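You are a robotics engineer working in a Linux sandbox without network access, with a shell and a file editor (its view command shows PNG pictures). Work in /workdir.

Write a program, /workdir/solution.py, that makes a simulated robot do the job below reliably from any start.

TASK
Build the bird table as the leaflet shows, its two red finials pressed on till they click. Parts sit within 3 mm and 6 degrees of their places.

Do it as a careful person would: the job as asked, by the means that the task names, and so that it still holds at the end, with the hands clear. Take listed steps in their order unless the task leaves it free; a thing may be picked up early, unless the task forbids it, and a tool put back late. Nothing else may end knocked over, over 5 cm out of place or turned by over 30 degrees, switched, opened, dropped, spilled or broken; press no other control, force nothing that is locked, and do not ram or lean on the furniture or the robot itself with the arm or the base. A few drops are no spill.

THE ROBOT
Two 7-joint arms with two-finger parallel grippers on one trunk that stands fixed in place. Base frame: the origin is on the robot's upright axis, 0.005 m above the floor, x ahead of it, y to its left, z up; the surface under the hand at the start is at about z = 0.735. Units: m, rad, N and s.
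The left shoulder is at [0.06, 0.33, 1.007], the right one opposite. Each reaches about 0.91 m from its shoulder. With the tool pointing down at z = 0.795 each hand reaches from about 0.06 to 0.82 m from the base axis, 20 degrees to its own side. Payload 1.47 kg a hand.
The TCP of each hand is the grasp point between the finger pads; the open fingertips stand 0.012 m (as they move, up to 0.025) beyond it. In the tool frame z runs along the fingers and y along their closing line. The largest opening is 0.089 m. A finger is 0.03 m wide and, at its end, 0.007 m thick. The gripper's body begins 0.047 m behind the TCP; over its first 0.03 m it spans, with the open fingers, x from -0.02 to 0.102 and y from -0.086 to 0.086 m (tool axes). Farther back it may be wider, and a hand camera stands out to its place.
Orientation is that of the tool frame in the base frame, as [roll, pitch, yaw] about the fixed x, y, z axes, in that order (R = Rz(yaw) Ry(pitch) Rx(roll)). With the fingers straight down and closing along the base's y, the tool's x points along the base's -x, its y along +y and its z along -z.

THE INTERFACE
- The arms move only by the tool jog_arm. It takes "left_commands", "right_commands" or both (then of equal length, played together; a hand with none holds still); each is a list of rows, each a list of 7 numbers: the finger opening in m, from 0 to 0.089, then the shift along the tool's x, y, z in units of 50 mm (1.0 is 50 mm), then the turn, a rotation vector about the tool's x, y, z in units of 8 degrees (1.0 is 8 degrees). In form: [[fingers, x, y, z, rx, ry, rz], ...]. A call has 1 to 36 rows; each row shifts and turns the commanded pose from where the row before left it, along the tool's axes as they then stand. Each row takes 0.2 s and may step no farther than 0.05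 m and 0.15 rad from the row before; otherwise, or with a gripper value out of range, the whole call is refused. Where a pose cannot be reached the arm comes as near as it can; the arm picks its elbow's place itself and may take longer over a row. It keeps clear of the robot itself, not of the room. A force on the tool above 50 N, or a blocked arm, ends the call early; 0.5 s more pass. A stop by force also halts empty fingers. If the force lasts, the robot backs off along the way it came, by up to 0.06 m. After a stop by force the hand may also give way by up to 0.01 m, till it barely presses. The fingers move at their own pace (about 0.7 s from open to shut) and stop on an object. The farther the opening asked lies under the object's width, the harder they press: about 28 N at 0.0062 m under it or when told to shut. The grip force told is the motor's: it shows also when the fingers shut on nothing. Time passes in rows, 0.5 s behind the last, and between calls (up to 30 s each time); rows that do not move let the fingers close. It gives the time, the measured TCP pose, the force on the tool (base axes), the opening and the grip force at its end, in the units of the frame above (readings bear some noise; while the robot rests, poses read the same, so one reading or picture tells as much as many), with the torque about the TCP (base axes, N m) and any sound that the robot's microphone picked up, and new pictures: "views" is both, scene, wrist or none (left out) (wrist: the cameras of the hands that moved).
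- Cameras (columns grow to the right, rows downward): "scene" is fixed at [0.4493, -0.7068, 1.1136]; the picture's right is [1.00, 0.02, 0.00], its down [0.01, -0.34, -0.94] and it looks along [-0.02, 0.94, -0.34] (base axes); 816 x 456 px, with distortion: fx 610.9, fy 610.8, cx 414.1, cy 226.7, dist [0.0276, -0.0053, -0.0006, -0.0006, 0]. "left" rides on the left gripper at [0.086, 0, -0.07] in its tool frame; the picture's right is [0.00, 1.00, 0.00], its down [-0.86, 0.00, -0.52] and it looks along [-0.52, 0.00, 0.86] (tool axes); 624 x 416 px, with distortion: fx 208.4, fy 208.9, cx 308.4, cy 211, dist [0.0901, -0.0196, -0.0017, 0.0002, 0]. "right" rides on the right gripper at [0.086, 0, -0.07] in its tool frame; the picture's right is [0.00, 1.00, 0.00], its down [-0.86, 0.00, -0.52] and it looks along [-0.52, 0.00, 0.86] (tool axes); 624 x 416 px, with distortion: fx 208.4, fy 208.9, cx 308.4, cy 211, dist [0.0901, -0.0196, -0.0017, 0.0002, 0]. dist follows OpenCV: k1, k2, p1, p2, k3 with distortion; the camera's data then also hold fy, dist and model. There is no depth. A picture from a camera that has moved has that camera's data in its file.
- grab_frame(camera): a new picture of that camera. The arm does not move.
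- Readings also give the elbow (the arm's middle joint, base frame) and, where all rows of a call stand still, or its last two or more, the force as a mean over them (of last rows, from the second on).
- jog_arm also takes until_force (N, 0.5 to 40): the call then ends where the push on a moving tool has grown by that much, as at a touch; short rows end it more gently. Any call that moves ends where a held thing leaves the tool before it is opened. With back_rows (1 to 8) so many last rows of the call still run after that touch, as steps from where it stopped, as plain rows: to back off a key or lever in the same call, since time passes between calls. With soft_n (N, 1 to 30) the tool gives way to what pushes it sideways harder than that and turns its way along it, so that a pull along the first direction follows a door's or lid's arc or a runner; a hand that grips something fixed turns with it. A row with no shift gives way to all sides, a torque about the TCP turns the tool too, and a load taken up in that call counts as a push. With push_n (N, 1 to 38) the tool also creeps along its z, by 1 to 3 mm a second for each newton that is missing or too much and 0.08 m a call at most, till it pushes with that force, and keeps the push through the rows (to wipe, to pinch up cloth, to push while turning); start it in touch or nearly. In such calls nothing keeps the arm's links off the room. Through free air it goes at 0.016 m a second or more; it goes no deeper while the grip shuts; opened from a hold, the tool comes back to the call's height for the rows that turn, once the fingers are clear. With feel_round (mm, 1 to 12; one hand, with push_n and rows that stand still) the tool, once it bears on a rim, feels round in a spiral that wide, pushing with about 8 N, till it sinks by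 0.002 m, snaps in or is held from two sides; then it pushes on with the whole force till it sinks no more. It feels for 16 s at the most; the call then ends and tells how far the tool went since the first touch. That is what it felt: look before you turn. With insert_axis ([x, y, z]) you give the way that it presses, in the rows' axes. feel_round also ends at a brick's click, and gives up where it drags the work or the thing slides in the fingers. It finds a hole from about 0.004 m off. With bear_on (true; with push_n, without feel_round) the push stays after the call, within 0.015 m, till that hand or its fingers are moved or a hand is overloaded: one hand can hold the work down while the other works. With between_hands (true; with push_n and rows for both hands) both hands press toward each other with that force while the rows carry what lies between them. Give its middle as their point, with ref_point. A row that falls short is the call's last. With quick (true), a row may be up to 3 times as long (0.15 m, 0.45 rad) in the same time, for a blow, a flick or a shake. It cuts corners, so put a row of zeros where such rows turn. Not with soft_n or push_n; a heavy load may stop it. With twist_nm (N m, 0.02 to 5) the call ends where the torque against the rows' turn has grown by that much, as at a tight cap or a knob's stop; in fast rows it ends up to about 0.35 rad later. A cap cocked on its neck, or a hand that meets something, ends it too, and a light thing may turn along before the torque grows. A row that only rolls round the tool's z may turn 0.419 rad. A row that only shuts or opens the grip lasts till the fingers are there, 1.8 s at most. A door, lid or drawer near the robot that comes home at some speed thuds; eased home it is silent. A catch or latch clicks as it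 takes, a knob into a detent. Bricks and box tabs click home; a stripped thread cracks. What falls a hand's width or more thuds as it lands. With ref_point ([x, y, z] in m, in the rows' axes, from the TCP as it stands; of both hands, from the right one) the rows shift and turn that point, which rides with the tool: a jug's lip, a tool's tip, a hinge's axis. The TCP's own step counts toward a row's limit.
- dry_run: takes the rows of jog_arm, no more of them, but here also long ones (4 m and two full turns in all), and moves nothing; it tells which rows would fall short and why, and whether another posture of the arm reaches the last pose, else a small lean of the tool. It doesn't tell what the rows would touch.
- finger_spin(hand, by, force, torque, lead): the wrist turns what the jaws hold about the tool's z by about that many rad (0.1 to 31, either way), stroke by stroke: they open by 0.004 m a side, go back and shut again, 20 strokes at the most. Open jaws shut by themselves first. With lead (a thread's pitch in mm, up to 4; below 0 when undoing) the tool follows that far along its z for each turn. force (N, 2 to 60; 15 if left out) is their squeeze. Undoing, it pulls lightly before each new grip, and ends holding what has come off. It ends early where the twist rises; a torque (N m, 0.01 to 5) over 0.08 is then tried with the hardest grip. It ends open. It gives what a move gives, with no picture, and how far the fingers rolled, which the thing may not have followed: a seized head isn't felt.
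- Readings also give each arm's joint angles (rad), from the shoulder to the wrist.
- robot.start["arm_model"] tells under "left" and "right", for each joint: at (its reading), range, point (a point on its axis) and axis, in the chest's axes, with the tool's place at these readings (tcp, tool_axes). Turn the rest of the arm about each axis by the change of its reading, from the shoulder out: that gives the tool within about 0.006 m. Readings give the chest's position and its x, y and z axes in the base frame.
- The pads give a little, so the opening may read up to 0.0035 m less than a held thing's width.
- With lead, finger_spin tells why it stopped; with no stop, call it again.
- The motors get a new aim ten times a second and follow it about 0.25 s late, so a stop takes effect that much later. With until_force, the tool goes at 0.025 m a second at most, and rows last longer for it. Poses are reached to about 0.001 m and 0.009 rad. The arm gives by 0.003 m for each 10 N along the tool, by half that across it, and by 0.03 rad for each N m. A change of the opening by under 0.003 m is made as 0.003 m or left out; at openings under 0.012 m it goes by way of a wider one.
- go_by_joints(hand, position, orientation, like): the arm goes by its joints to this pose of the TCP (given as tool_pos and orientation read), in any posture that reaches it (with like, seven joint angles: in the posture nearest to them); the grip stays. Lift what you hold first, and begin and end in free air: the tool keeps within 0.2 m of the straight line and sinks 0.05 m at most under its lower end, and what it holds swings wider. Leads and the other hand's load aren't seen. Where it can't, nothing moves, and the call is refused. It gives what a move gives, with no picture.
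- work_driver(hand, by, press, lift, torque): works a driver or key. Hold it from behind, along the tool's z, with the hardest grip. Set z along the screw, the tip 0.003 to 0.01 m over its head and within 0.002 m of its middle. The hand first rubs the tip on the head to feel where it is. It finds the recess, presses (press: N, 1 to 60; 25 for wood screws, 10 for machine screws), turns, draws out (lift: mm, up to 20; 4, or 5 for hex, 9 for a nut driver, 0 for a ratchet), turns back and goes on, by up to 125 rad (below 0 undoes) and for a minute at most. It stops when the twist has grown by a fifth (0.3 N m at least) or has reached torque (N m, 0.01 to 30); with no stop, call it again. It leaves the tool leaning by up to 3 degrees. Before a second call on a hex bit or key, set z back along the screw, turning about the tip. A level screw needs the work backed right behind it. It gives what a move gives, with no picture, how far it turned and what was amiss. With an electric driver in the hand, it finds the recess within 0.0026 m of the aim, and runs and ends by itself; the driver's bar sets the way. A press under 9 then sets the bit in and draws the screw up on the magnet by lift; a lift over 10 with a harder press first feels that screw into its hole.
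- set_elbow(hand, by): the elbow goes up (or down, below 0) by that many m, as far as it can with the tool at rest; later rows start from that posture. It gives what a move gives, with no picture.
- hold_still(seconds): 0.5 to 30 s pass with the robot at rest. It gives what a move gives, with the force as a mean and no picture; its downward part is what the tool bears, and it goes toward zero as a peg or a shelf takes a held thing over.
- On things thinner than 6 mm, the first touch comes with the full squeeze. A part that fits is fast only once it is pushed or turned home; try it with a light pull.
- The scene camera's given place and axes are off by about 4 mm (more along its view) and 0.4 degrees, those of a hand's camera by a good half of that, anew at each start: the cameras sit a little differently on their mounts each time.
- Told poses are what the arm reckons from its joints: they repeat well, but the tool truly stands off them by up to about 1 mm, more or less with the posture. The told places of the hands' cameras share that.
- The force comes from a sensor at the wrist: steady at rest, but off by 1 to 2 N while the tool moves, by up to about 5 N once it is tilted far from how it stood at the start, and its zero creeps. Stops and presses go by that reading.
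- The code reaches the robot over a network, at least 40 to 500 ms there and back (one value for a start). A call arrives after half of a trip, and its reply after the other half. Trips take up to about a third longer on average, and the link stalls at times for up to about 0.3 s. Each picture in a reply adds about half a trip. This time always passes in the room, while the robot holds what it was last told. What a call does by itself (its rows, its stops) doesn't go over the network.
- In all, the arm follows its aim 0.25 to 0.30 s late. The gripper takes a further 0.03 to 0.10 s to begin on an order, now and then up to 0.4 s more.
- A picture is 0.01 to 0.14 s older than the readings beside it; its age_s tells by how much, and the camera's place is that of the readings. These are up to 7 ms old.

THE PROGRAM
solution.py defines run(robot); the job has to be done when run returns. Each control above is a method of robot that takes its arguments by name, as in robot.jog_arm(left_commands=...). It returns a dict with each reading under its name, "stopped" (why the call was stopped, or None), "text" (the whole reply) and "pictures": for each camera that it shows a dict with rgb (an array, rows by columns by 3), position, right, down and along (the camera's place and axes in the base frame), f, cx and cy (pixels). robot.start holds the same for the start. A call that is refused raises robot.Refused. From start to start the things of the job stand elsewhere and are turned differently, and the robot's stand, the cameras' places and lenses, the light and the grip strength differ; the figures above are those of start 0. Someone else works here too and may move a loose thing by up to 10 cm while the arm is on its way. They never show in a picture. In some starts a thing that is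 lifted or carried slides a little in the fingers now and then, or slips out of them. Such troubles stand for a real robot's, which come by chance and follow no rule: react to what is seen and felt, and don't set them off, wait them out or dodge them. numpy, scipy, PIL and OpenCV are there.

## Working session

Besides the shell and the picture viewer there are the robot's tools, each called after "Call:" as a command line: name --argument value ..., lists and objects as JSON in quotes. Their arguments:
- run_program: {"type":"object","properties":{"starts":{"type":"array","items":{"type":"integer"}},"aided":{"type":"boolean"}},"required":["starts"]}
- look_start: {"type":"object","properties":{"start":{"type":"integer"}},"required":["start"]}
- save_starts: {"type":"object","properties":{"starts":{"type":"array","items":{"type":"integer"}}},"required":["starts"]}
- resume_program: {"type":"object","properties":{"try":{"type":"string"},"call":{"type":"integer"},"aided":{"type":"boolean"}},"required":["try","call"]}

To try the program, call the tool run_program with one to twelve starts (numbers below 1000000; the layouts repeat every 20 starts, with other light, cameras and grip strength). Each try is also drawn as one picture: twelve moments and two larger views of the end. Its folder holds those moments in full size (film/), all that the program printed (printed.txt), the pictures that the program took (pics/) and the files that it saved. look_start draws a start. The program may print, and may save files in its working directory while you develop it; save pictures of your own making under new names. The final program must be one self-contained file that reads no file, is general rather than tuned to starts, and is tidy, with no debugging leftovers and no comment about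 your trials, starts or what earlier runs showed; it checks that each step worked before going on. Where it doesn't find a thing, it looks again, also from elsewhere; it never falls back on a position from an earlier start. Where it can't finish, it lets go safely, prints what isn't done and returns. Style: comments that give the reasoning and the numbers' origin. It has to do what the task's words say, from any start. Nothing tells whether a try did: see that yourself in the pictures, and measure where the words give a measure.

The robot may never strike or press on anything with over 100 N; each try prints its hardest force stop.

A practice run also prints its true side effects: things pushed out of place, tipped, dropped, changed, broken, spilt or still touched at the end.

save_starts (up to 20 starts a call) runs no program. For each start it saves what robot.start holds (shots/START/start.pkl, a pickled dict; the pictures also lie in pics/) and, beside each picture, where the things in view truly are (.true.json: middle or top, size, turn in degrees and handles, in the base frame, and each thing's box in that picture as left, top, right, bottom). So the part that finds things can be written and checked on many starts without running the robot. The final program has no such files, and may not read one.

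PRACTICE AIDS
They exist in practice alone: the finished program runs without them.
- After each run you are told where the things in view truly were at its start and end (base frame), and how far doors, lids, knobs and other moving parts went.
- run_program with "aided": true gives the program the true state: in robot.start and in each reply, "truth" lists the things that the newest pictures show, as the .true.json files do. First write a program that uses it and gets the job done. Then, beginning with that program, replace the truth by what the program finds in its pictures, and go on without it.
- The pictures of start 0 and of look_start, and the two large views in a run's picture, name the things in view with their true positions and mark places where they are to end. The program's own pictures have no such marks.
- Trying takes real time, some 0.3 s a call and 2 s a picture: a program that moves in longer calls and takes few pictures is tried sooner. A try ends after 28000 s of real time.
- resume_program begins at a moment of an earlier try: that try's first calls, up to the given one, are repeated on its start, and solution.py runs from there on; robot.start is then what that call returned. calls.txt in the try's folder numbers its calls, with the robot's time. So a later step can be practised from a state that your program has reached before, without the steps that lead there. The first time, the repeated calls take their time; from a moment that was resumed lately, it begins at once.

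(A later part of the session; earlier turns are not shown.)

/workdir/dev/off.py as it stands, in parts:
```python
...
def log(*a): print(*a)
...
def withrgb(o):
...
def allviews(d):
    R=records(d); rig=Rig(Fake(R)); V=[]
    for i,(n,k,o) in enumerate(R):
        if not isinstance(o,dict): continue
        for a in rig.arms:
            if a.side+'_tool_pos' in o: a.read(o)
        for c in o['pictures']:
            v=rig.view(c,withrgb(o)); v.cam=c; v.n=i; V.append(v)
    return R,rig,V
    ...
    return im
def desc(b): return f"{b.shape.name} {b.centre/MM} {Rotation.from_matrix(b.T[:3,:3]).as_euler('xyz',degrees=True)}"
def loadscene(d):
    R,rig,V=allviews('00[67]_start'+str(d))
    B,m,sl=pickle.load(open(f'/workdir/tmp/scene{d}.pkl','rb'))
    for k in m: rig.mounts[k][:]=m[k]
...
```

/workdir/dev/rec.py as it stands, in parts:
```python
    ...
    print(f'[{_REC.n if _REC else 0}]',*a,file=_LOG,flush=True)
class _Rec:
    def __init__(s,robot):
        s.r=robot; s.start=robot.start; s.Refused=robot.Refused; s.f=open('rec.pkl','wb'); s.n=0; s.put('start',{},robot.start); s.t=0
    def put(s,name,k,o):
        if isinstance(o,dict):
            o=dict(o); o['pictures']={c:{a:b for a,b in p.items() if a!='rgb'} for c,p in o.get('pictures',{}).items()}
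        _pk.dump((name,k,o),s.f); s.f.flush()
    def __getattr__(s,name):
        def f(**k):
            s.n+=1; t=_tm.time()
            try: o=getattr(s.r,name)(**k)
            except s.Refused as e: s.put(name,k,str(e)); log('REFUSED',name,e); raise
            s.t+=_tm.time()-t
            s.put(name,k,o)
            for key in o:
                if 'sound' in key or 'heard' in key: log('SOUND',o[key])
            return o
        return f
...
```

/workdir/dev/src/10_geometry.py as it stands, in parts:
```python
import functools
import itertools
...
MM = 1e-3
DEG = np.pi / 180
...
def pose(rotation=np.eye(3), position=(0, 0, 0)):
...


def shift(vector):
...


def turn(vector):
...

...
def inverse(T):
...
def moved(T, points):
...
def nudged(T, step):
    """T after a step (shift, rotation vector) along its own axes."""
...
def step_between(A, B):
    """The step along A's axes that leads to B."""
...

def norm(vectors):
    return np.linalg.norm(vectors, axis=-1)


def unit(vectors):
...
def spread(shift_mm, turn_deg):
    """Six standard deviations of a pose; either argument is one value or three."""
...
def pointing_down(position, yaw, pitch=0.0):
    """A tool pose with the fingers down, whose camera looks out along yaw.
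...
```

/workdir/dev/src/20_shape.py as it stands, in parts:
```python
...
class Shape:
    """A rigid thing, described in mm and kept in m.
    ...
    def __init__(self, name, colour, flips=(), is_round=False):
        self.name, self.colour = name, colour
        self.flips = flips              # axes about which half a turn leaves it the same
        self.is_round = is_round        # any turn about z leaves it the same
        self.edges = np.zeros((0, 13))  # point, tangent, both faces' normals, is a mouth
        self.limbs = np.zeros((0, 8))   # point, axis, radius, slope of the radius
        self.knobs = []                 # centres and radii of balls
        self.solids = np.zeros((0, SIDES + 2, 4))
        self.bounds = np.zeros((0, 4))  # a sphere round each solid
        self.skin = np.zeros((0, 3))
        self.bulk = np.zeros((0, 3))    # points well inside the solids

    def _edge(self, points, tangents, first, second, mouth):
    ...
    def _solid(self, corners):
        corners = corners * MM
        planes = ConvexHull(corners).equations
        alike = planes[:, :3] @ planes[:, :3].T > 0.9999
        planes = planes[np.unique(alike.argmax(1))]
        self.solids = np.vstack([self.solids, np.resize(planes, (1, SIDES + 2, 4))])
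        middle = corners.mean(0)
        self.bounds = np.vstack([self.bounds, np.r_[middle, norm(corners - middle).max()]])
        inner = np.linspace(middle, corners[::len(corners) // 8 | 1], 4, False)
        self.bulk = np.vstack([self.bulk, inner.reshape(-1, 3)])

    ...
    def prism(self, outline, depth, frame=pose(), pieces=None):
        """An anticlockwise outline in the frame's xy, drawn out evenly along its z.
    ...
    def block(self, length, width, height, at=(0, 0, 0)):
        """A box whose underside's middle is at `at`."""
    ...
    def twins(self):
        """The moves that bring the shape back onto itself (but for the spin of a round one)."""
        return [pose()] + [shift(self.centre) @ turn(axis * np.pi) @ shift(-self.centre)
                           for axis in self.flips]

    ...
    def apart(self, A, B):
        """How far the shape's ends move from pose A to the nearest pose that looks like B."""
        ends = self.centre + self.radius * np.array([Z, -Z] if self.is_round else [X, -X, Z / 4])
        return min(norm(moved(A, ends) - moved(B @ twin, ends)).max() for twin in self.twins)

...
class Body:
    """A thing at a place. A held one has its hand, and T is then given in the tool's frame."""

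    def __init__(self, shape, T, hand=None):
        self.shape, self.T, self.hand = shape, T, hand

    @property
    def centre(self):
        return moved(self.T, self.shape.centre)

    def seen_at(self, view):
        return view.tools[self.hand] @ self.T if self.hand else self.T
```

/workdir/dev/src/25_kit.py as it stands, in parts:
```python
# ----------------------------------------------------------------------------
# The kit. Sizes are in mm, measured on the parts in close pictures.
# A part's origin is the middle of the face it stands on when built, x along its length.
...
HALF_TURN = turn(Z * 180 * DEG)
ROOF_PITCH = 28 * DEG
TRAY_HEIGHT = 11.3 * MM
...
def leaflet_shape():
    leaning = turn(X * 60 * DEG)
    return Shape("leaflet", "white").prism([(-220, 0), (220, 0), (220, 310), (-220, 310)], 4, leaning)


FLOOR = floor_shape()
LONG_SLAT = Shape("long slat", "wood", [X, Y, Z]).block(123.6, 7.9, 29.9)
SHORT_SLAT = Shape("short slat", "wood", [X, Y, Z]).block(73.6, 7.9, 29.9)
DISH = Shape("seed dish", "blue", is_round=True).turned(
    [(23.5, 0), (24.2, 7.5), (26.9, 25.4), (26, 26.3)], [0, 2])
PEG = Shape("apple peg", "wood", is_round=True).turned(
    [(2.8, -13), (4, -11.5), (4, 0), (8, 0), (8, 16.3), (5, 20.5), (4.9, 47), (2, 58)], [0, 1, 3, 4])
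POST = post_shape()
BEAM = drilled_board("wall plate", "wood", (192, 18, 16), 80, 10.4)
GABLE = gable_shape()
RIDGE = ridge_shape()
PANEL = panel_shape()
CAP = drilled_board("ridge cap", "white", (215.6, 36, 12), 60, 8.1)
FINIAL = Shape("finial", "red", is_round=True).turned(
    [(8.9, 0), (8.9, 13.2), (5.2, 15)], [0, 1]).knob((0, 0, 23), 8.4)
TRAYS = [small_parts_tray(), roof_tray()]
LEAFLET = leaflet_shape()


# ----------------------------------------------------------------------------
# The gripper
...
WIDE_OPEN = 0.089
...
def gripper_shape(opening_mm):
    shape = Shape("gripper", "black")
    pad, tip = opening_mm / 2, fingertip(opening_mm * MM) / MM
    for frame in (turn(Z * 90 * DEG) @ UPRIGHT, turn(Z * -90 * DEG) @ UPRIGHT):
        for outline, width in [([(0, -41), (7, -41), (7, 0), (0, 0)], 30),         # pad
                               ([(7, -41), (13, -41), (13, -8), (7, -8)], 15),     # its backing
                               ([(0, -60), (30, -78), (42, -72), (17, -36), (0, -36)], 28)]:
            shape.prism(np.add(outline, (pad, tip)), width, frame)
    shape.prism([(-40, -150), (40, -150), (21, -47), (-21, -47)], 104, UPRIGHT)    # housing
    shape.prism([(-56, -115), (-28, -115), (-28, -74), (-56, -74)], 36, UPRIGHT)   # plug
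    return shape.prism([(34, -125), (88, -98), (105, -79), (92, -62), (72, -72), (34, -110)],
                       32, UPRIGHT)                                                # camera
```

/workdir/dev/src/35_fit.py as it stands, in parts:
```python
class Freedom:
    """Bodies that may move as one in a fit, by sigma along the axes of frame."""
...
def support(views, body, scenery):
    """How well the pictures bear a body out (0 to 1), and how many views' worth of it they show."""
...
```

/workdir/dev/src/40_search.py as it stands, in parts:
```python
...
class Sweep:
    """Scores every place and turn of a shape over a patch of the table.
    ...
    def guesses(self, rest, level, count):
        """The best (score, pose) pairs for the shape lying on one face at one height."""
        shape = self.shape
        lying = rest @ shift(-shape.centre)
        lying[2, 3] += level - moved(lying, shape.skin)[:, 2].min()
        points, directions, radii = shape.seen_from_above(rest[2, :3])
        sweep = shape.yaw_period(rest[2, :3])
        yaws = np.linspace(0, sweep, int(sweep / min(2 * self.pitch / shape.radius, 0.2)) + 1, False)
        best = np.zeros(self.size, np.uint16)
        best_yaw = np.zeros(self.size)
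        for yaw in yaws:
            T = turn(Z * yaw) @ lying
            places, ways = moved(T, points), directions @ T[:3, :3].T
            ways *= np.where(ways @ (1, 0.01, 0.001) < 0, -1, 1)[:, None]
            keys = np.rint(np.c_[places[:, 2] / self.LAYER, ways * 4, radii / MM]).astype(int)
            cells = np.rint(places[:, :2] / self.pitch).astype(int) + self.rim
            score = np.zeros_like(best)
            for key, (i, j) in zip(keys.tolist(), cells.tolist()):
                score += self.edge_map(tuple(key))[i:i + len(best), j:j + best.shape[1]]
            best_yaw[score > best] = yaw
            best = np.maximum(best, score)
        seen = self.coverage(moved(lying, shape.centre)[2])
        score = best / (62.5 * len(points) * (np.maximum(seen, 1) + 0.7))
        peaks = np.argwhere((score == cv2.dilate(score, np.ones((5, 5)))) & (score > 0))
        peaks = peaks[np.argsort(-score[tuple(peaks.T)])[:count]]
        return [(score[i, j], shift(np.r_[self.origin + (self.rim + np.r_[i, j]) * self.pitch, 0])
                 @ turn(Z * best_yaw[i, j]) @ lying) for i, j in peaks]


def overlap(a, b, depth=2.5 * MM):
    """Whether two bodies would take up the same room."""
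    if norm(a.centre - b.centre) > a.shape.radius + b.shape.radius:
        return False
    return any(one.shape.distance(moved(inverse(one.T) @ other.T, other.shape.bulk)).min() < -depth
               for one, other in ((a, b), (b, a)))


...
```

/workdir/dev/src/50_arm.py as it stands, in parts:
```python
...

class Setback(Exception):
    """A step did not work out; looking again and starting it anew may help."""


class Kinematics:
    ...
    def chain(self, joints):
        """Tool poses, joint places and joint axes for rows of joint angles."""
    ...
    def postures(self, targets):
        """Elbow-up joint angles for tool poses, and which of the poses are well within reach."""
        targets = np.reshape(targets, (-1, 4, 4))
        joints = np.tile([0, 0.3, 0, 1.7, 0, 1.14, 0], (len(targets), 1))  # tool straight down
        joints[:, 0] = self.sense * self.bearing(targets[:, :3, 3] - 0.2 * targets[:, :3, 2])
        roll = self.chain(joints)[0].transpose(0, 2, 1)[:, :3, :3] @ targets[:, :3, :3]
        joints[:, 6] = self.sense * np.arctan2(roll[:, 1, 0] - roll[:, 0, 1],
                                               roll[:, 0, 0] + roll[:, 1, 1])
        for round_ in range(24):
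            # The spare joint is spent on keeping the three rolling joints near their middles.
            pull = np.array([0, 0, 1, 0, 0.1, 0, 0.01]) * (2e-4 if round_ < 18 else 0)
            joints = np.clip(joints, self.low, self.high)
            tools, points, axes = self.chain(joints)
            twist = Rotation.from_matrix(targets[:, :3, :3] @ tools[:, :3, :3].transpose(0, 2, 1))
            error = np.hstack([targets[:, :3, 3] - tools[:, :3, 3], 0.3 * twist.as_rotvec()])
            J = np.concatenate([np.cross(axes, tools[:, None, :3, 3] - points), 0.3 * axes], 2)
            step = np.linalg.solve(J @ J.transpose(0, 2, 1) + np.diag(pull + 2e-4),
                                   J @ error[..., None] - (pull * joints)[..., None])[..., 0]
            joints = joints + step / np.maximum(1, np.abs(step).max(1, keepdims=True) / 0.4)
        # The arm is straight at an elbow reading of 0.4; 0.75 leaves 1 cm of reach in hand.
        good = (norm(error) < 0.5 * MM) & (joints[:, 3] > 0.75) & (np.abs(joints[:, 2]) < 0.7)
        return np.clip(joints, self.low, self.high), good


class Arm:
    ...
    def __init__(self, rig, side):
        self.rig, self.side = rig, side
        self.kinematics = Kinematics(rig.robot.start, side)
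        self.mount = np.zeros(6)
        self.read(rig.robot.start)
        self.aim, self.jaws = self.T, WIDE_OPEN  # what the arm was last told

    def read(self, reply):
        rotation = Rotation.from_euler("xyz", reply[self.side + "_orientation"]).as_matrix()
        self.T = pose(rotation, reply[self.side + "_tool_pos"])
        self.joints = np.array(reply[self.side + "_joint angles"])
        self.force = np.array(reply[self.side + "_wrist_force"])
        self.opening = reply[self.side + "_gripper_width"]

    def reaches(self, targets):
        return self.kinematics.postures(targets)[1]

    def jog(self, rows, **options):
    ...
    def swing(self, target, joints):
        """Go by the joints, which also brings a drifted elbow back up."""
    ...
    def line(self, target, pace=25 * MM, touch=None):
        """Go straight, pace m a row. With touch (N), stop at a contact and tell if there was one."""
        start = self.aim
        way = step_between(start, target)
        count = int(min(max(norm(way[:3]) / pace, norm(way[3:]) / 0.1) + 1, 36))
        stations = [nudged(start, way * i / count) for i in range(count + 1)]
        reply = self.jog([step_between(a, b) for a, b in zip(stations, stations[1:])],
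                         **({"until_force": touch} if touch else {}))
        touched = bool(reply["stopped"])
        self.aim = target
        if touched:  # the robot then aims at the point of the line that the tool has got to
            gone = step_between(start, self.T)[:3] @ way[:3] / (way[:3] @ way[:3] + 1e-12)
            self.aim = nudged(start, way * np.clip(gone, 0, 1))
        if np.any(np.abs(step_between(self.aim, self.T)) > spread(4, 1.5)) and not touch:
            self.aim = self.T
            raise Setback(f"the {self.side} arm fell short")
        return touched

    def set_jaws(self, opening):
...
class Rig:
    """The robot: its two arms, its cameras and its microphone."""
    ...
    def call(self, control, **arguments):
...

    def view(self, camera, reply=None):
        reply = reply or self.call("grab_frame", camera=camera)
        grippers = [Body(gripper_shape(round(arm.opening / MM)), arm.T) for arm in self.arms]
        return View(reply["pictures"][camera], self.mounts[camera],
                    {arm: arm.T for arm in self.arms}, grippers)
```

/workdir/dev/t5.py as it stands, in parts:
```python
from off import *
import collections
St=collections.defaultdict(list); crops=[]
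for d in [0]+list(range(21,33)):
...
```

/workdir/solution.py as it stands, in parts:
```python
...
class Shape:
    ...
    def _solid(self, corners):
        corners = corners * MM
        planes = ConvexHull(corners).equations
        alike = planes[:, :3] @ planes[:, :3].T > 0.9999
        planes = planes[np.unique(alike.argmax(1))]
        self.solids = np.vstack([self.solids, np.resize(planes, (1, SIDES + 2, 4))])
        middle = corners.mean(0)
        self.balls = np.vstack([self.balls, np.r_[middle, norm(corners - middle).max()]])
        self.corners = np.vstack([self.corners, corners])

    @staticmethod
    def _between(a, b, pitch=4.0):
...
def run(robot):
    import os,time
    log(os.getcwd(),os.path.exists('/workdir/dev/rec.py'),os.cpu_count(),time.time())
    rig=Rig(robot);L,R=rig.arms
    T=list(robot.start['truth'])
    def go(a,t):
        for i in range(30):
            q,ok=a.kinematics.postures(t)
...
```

View /workdir/tmp/a.png

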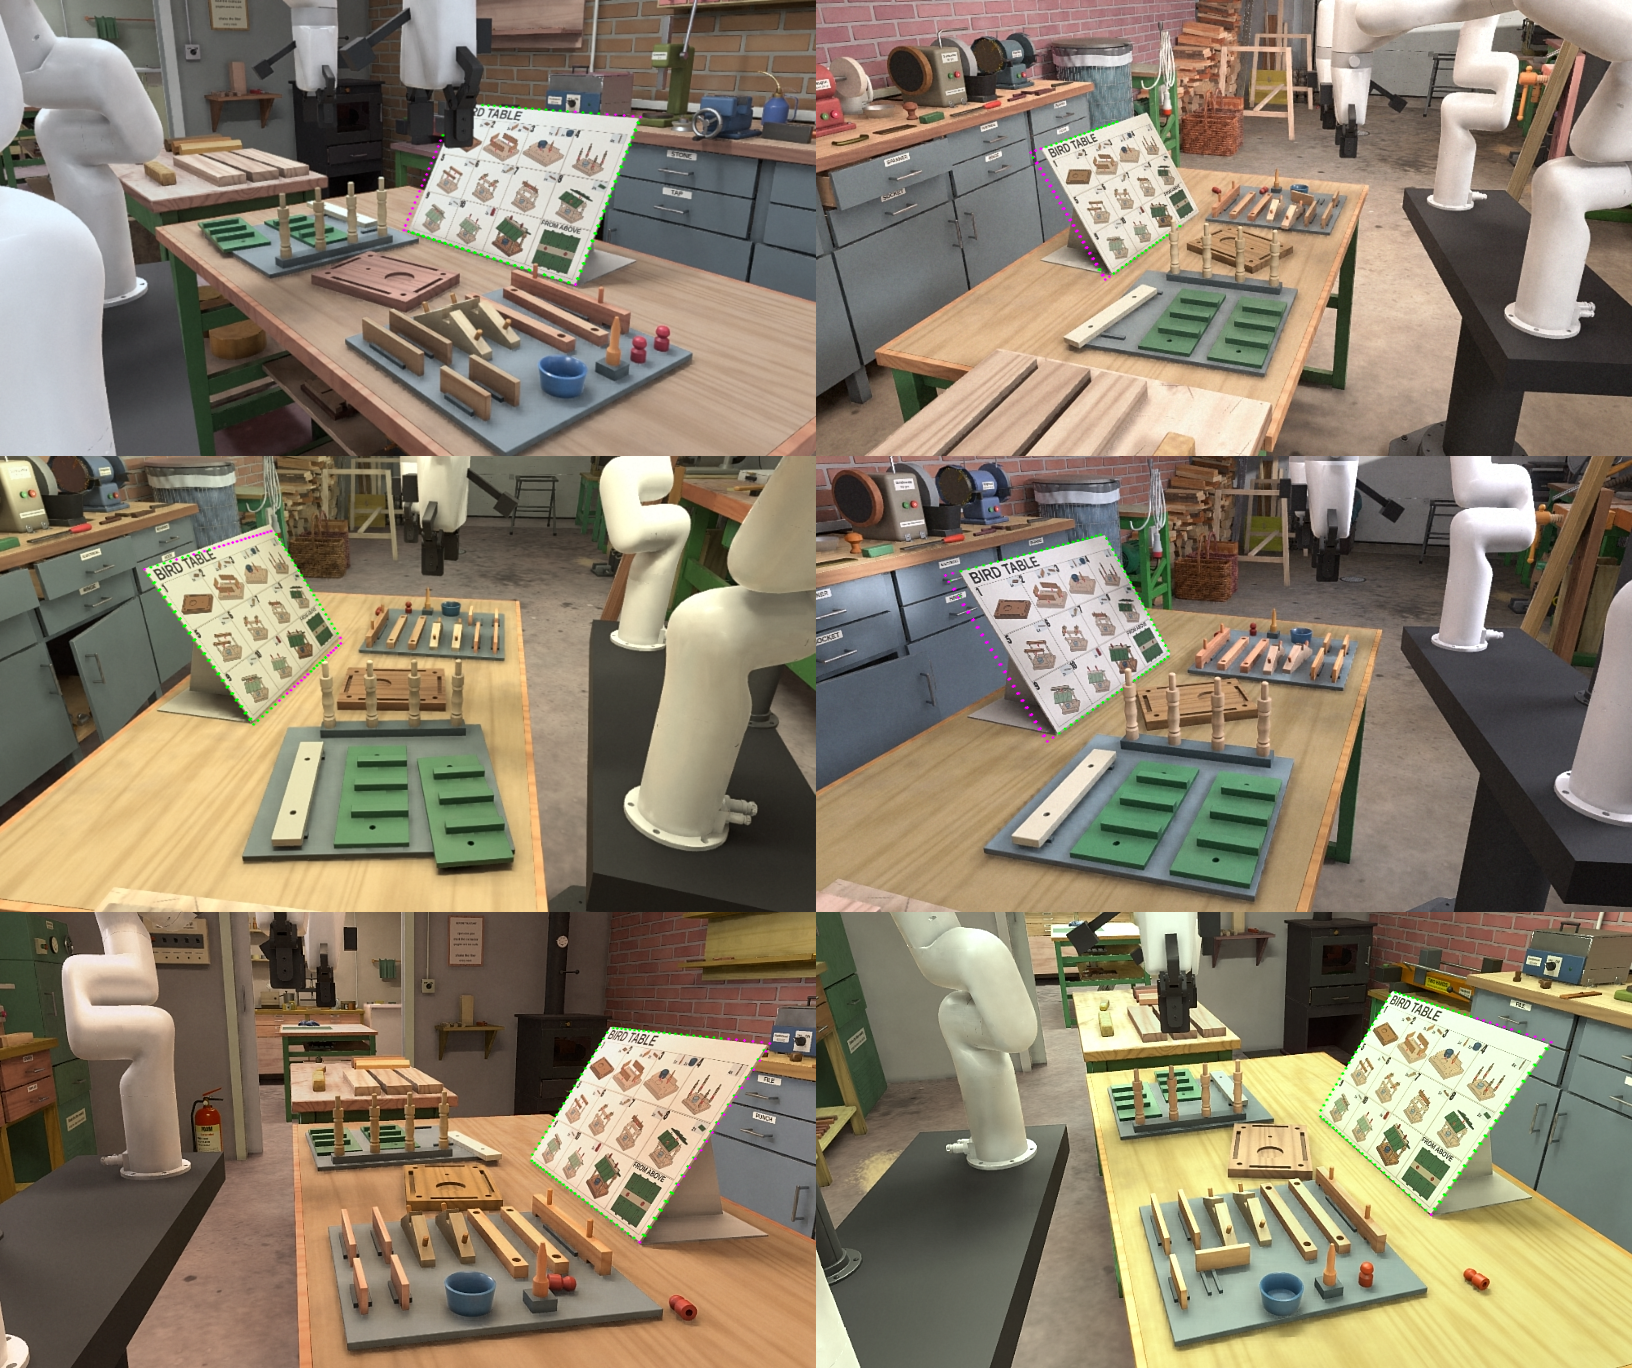

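```bash
cd /workdir/dev; python - <<'EOF'
p='src/20_shape.py'; s=open(p).read()
s=s.replace('''        self.skin = np.zeros((0, 3))
''','''        self.skin = np.zeros((0, 3))
        self.corners = np.zeros((0, 3))
''')
s=s.replace('''        middle = corners.mean(0)
''','''        self.corners = np.vstack([self.corners, corners])
        middle = corners.mean(0)
''')
s=s.replace('''        """The moves that bring the shape back onto itself (but for the spin of a round one)."""
        return''','''        """The moves that bring the shape back onto itself."""
        if self.is_round:
            return [turn(Z * angle * DEG) for angle in range(0, 360, 15)]
        return''')
s=s.replace('''        return min(norm(moved(A, ends) - moved(B @ twin, ends)).max() for twin in self.twins)''','''        twins = self.twins[:1] if self.is_round else self.twins
        return min(norm(moved(A, ends) - moved(B @ twin, ends)).max() for twin in twins)''')
s=s.replace('''    def seen_at(self, view):''','''    @property
    def corners(self):
        return moved(self.T, self.shape.corners)

    def distance(self, points):
        return self.shape.distance(moved(inverse(self.T), points))

    def gap_to(self, other, enough):
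        """The room between two bodies, or enough if there is more."""
        if norm(self.centre - other.centre) > self.shape.radius + other.shape.radius + enough:
            return enough
        mine, theirs = self.shape.bounds, other.shape.bounds
        spans = norm(moved(self.T, mine[:, None, :3]) - moved(other.T, theirs[:, :3]))
        if (spans - mine[:, 3:] - theirs[:, 3]).min() > enough:
            return enough
        return min(enough, other.distance(self.corners).min(),
                   self.distance(moved(other.T, other.shape.skin)).min())

    def overlaps(self, other):
        """Whether much of one body lies inside the other; a tenon in its hole does not count."""
        return norm(self.centre - other.centre) < self.shape.radius + other.shape.radius and any(
            np.mean(a.distance(moved(b.T, b.shape.bulk)) < 0) > 0.27
            for a, b in ((self, other), (other, self)))

    def seen_at(self, view):''')
open(p,'w').write(s)

p='src/25_kit.py'; s=open(p).read()
s=s.replace("11.3","11.1").replace("[(-220, 0), (220, 0), (220, 310), (-220, 310)], 4,","[(-210, 0), (210, 0), (210, 305), (-210, 305)], 3,")
s=s.replace("TRAYS = [","BARE_TRAY = Shape(\"tray\", \"grey\", [Z]).block(329.6, 299.6, 11.1)\nTRAYS = [")
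s=s.replace('''    return shape.prism([(34, -125)''','''    shape.turned([(125, -310), (125, -195), (50, -194), (50, -150)], [])           # wrist
    return shape.prism([(34, -125)''')
a=s.index('# ----------------------------------------------------------------------------\n# The gripper')
s=s[:a]+'''# Where a part may be held: a point that the pads cover, the line along which they close,
# the width there, and a cost if the hold is off balance or less firm.
HOLDS = {
    LONG_SLAT: [((x, 0, 24), Y, 7.9, abs(x) / 35) for x in (0, -40, 40)],
    SHORT_SLAT: [((x, 0, 24), Y, 7.9, abs(x) / 25) for x in (0, -25, 25)],
    DISH: [((0, 0, 23), Y, 53.6, 0)],
    PEG: [((0, 0, 11), Y, 16, 0), ((0, 0, 38), Y, 9.9, 1)],
    POST: [((0, 0, 80), Y, 20, 0)],
    BEAM: [((x, 0, 10.5), Y, 18, abs(x) / 30) for x in (0, -45, 45)],
    GABLE: [((0, 0, 22), Y, 18, 0)] + [((x, 0, 15), Y, 18, 1.2) for x in (-35, 35)],
    RIDGE: [((x, 0, 22), Y, 14, abs(x) / 30) for x in (0, -40, 40)],
    PANEL: [((x, 0, 15.3), axis, 13.6, abs(x) / 20) for x in (0, -56, 56) for axis in (X, -X)],
    CAP: [((x, 0, 7.3), Y, 36, abs(x) / 25) for x in (0, -40, 40)],
    FINIAL: [((0, 0, 7.5), Y, 17.8, 0), ((0, 0, 23), Y, 16.8, 2), ((0, 0, 15.7), Z, 31.4, 2)],
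}

# A place in the bird table: the part's pose in the floor's frame, how far it is let in
# along its own z, and the kind of part that takes it.
Place = collections.namedtuple("Place", "shape T depth mate")


def places(shape, at, depth, mate, turned=pose(), paired=True):
    """A place, with its like half a turn round the floor."""
    first = shift(np.multiply(at, MM)) @ turned
    return [Place(shape, T, depth * MM, mate) for T in [first, HALF_TURN @ first][:1 + paired]]


CROSSWISE = turn(Z * 90 * DEG)
STEPS = [  # in the leaflet's order
    places(SHORT_SLAT, (89, 0, 10), 8, FLOOR, CROSSWISE),
    places(LONG_SLAT, (0, 64, 10), 8, FLOOR),
    places(PEG, (38, 0, 18), 13, FLOOR, paired=False),
    places(DISH, (-30, 0, 12), 6, FLOOR, paired=False),
    places(POST, (80, 55, 18), 14, FLOOR) + places(POST, (80, -55, 18), 14, FLOOR),
    places(BEAM, (0, 55, 108), 26, POST),
    places(GABLE, (80, 0, 124), 10, POST, CROSSWISE),
    places(RIDGE, (0, 0, 145.8), 21, GABLE, paired=False),
    places(PANEL, (0, -49.6, 144.6), 15, GABLE, turn(X * ROOF_PITCH)),
    places(CAP, (0, 0, 175.8), 23, RIDGE, paired=False),
    places(FINIAL, (60, 0, 187.8), 11, RIDGE),
]


'''+s[a:]
s=s.replace("LEAFLET = leaflet_shape()\n\n\n","LEAFLET = leaflet_shape()\n\n")
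open(p,'w').write(s)

p='src/10_geometry.py'; s=open(p).read()
s=s.replace("import functools","import collections\nimport functools")
open(p,'w').write(s)

p='src/40_search.py'; s=open(p).read()
s=s.replace("(np.maximum(seen, 1) + 0.7)","(np.maximum(seen, 1) + 1.5)")
s=s[:s.index('def overlap(')]+'''def search(views, shape, patch, rests, levels, scenery, follow=3):
    """Yields (support, body) for each thing of this shape in a patch, the clearest first.

    For each way of lying and each level, so many of the sweep's best guesses are fitted.
    """
    pitch = np.clip(shape.radius / 15, 1.5 * MM, 3.5 * MM)
    sweep = Sweep(views, shape, *patch, pitch)
    lists = [sweep.guesses(rest, level, 300) for rest in rests for level in levels]
    scenery = list(scenery)
    while True:
        guesses = []
        for ranked in lists:
            chosen = []
            for score, T in ranked:
                if (len(chosen) < follow
                        and all(shape.apart(T, other) > 4 * pitch for _, other in chosen)
                        and not any(map(Body(shape, T).overlaps, scenery))):
                    chosen.append((score, T))
            guesses += chosen
        found = []
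        for score, T in guesses:
            if score < 0.6 * max(score for score, _ in guesses):
                continue
            # Many things look much the same either way round, so both ways are tried.
            centre = moved(T, shape.centre)
            turned = shift(centre) @ HALF_TURN @ shift(-centre) @ T
            for start in [T] + [turned] * int(shape.apart(T, turned) > 4 * pitch):
                body = Body(shape, start)
                swivel = 2 + 0.3 / shape.radius  # degrees; small things are guessed coarsely
                fit(views, [Freedom([body], spread(4, (2, 2, swivel)))], scenery, reach=5)
                agreement, shown = support(views, body, scenery)
                if shown > 0.4 and not any(map(body.overlaps, scenery)):
                    found.append((agreement, body))
        if not found:
            return
        best = max(found, key=lambda pair: pair[0])
        scenery.append(best[1])
        yield best


def patch_round(points, margin):
    points = np.reshape(points, (-1, 3))
    return points.min(0) - margin, points.max(0) + margin


'''
open(p,'w').write(s)

p='src/50_arm.py'; s=open(p).read()
s=s.replace('''        # The arm is straight at an elbow reading of 0.4; 0.75 leaves 1 cm of reach in hand.
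        good = (norm(error) < 0.5 * MM) & (joints[:, 3] > 0.75) & (np.abs(joints[:, 2]) < 0.7)
''','''        # The arm is straight at an elbow reading of 0.4.
        good = (norm(error) < 0.5 * MM) & (joints[:, 3] > 0.62) & (np.abs(joints[:, 2]) < 0.7)
''')
s=s.replace('''        self.aim, self.jaws = self.T, WIDE_OPEN  # what the arm was last told
''','''        self.aim, self.jaws = self.T, WIDE_OPEN  # what the arm was last told
        self.held = None
        # It waits outside its own shoulder, higher than anything on the table.
        self.outward = np.sign(self.kinematics.shoulder[1])
        self.waiting_pose = pointing_down((0.33, 0.55 * self.outward, CLEAR_HEIGHT),
                                          -90 * DEG * self.outward)
''')
s=s.replace('''    def reaches(self, targets):
        return self.kinematics.postures(targets)[1]
''','''    def load_at(self, T):
        """The gripper and what it holds, as they would stand with the tool at T."""
        bodies = [Body(gripper_shape(round(self.opening / MM)), T)]
        return bodies + ([Body(self.held.shape, T @ self.held.T)] if self.held else [])
''')
s=s.replace('''class Setback(''','''CLEAR_HEIGHT = 1.07  # 7 cm over the leaflet, the tallest thing on the table


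class Setback(''')
s=s.replace('''        grippers = [Body(gripper_shape(round(arm.opening / MM)), arm.T) for arm in self.arms]
''','''        grippers = [arm.load_at(arm.T)[0] for arm in self.arms]
''')
open(p,'w').write(s)
EOF
cat > src/60_bench.py <<'EOF'
# ----------------------------------------------------------------------------
# The bench: what is on it, and moving about over it
# ----------------------------------------------------------------------------

TABLE_TOP = ((0.2, -0.7), (1.1, 0.95))  # all that the hands reach, and the leaflet behind it
CONVINCING = 0.45                       # support: real things get 0.5 to 0.9, chance under 0.4


class Bench:
    """Where everything is believed to be. built starts with the floor, which carries the rest."""

    def __init__(self, rig):
        self.rig = rig
        self.fixtures, self.loose, self.built = [], [], []
        self.table = 0.735  # as stated, until it has been measured

    @property
    def bodies(self):
        return self.fixtures + self.loose + self.built

    @property
    def scenery(self):
        return self.bodies + [arm.held for arm in self.rig.arms if arm.held]

    @property
    def levels(self):
        """The table, the trays, and their rails, which are about as high as the floor."""
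        return self.table + np.array([0, TRAY_HEIGHT, TRAY_HEIGHT + 6 * MM])

    def clearance(self, body, enough, bodies=None):
        gaps = [body.gap_to(other, enough) for other in (self.bodies if bodies is None else bodies)]
        return min([enough, body.corners[:, 2].min() - self.table] + gaps)

    # -- moving ---------------------------------------------------------------

    def is_clear(self, arm, poses, margin):
        return all(self.clearance(body, margin) >= margin for T in poses for body in arm.load_at(T))

    def drawn_in(self, arm, T, margin):
        """T, brought towards the shoulder till it is in reach and clear; None if it never is."""
        inward = unit((arm.kinematics.shoulder - T[:3, 3]) * (1, 1, 0))
        poses = np.array([shift(inward * way) @ T for way in np.arange(0, 0.25, 0.015)])
        joints, good = arm.kinematics.postures(poses)
        return next(((T, q) for T, q in zip(poses[good], joints[good])
                     if self.is_clear(arm, [T], margin)), None)

    def travel(self, arm, target):
        """Go up, across and down to target, no higher than needed: a part may slip and fall."""
        if target is not arm.waiting_pose:
            for other in self.rig.arms:
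                if other is not arm:
                    self.park(other)
        for rise in (0, 0.025, 0.05, 0.08, 0.12, 0.16, 0.21, 0.27):
            height = min(arm.aim[2, 3], target[2, 3]) + rise
            ends = [self.drawn_in(arm, shift(Z * max(height - T[2, 3], 0)) @ T, 18 * MM)
                    for T in (arm.aim, target)]
            if not all(ends):
                continue
            (up, first), (over, last) = ends
            if (self.is_clear(arm, arm.kinematics.chain(np.linspace(first, last, 30))[0], 18 * MM)
                    and self.is_clear(arm, stations(arm.aim, up, 6)[1:], 3 * MM)
                    and self.is_clear(arm, stations(target, over, 6)[1:], 3 * MM)):
                if not np.allclose(up, arm.aim):
                    arm.line(up)
                arm.swing(over, last)
                if not np.allclose(over, target):
                    arm.line(target)
                return
        raise Setback(f"the {arm.side} arm has no clear way")

    def park(self, arm):
        if not np.allclose(arm.aim, arm.waiting_pose):
            self.travel(arm, arm.waiting_pose)

    # -- looking --------------------------------------------------------------

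    def look_from(self, arm, poses):
        views = []
        for T in poses:
            stand = self.drawn_in(arm, T, 25 * MM)
            if stand:
                self.travel(arm, stand[0])
                if arm.jaws < WIDE_OPEN and not arm.held:
                    arm.set_jaws(WIDE_OPEN)
                views.append(self.rig.view(arm.side))
        return views

    def look_over_table(self):
        views = []
        for arm, spots in zip(self.rig.arms, [(0.25, 0.55), (0.0, -0.25)]):
            views += self.look_from(arm, [
                pointing_down((0.52, y, CLEAR_HEIGHT), -90 * DEG * arm.outward, 10 * DEG)
                for y in spots])
        return views

    def look_round(self, point):
        """Four close views of a point. Their two slants also tell how the camera is mounted."""
        arm = min(self.rig.arms, key=lambda arm: norm(arm.kinematics.shoulder - point))
        bearing = arm.kinematics.bearing(point)
        return self.look_from(arm, [
            pointing_down(point, bearing - yaw * DEG * arm.outward, pitch * DEG) @ shift(-0.21 * Z)
            for yaw, pitch in [(135, 35), (45, -15), (-45, -15), (-135, 35)]])

    def calibrate(self, views, reach):
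        """Fit everything known together with the cameras' mounts."""
        fit(views, [Freedom([body], spread(10, 3)) for body in self.bodies], self.bodies, reach, True)
        self.table = np.mean([body.T[2, 3] for body in self.built[:1] + self.fixtures[:2]])

    def find_large(self, views, shape, levels):
        agreement, body = next(search(views, shape, TABLE_TOP, [pose()], levels, self.bodies, 6), (0, None))
        log("found", round(agreement, 2), body and desc(body))  # dev
        if agreement < 0.3:  # the cameras are not calibrated yet, and parts hide the trays' edges
            raise Setback(f"the {shape.name} is nowhere to be seen")
        return body

    def find_parts(self, views, shape, count, patch, rests):
        """Add up to count loose parts of this shape, and tell how many are still missing."""
        for agreement, body in itertools.islice(
                search(views, shape, patch, rests, self.levels, self.bodies), count):
            log("found", round(agreement, 2), desc(body))  # dev
            if agreement > CONVINCING:
                self.loose.append(body)
                count -= 1
        return count

    def survey(self):
        """Find the large things from high up, then the parts from close to the trays."""
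        self.fixtures, self.loose, self.built = [], [], []
        wide = [self.rig.view(camera) for camera in self.rig.mounts] + self.look_over_table()
        self.built.append(self.find_large(wide, FLOOR, self.table + np.arange(-8, 17, 8) * MM))
        self.calibrate(wide, 4)
        for shape in (BARE_TRAY, BARE_TRAY, LEAFLET):
            self.fixtures.append(self.find_large(wide, shape, [self.table]))
        trays = sorted(self.fixtures[:2], key=lambda tray: tray.centre[1])
        close = [view for tray in trays for view in self.look_round(tray.centre)]
        self.calibrate(wide + close, 8)

        # Large parts go first, since a small one's outline may be found within theirs.
        patch = patch_round([tray.centre for tray in trays], 0.28)
        for step in sorted(STEPS, key=lambda step: -step[0].shape.radius):
            shape = step[0].shape
            rests = shape.rests[:2 if shape is FINIAL else 1]
            self.find_parts(wide[:1] + close, shape, len(step), patch, rests)
        self.calibrate(wide + close, 3)
        self.fixtures[:2] = [
            max((Body(shape, tray.T @ twin) for shape in TRAYS for twin in BARE_TRAY.twins),
                key=lambda body: support(close, body, self.loose)[0]) for tray in trays]
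        for tray in trays: log([round(float(support(close, Body(shape, tray.T @ twin), self.loose)[0]), 2) for shape in TRAYS for twin in BARE_TRAY.twins])  # dev
        log("table", self.table, {k: m / spread(1, 1) for k, m in self.rig.mounts.items()})  # dev


EOF
python - <<'EOF'
p='/workdir/dev/src/10_geometry.py'; s=open(p).read()
s=s.replace('''def norm(vectors):''','''def stations(A, B, count):
    """The poses that cut the straight way from A to B into count steps."""
    way = step_between(A, B)
    return [nudged(A, way * i / count) for i in range(count + 1)]


def norm(vectors):''')
open(p,'w').write(s)
p='/workdir/dev/src/50_arm.py'; s=open(p).read()
s=s.replace('''        stations = [nudged(start, way * i / count) for i in range(count + 1)]
        reply = self.jog([step_between(a, b) for a, b in zip(stations, stations[1:])],''','''        poses = stations(start, target, count)
        reply = self.jog([step_between(a, b) for a, b in zip(poses, poses[1:])],''')
s=s.replace('''    def view(self, camera, reply=None):
        reply = reply or self.call("grab_frame", camera=camera)
''','''    def view(self, camera):
        reply = self.call("grab_frame", camera=camera)
''')
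open(p,'w').write(s)
p='/workdir/dev/off.py'; s=open(p).read()
s=s.replace("v=rig.view(c,withrgb(o))","rig.robot.grab_frame=lambda camera: withrgb(o); v=rig.view(c)")
open(p,'w').write(s)
p='/workdir/dev/rec.py'; s=open(p).read()
s=s.replace('class _Rec:','''def desc(b): return f"{b.shape.name} {b.centre/MM} {Rotation.from_matrix(b.T[:3,:3]).as_euler('xyz',degrees=True)}"
def dump(bench,name):
    _pk.dump(dict(table=bench.table,mounts=bench.rig.mounts,n=_REC.n,aims=[(a.aim,a.jaws) for a in bench.rig.arms],**{k:[(b.shape.name,b.T) for b in getattr(bench,k)] for k in('fixtures','loose','built')}),open(f'{name}.pkl','wb'))
class _Rec:''')
open(p,'w').write(s)
EOF
cat > ex5.py <<'EOF'
def run(robot):
    rig=Rig(robot); b=Bench(rig); b.survey(); dump(b,'bench'); L,R=rig.arms
    log(len(b.loose))
    tr=[t for t in b.fixtures if t.shape is TRAYS[0]][0]
    for a,p in((L,moved(b.built[0].T,np.array([.015,0,.018]))),(R,moved(tr.T,np.array([-.12,-.132,.0111])))):
        w=a.kinematics.bearing(p)+1.0
        b.travel(a,pointing_down(p+Z*0.08,w)); a.set_jaws(0.018); a.line(pointing_down(p+Z*0.035,w))
        a.line(pointing_down(p+Z*0.02,w),pace=1.0*MM,touch=1.5); log('touch',a.side,(a.T[2,3]-p[2])/MM,a.force)
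        a.line(pointing_down(p+Z*0.1,w))
    for a in rig.arms: b.park(a)
EOF
cat > mk.sh <<'EOF'
#!/bin/bash
# dev build: sources + optional extra script + recorder
cd /workdir/dev; (echo "import os; os.environ['OPENBLAS_NUM_THREADS']='1'"; cat src/*.py "$@" rec.py) > ../solution.py; python -m pyflakes ../solution.py 2>/dev/null; python -c "import ast;ast.parse(open('../solution.py').read())"
EOF
chmod +x mk.sh; ./mk.sh ex5.py
```

```text
(no output)
```

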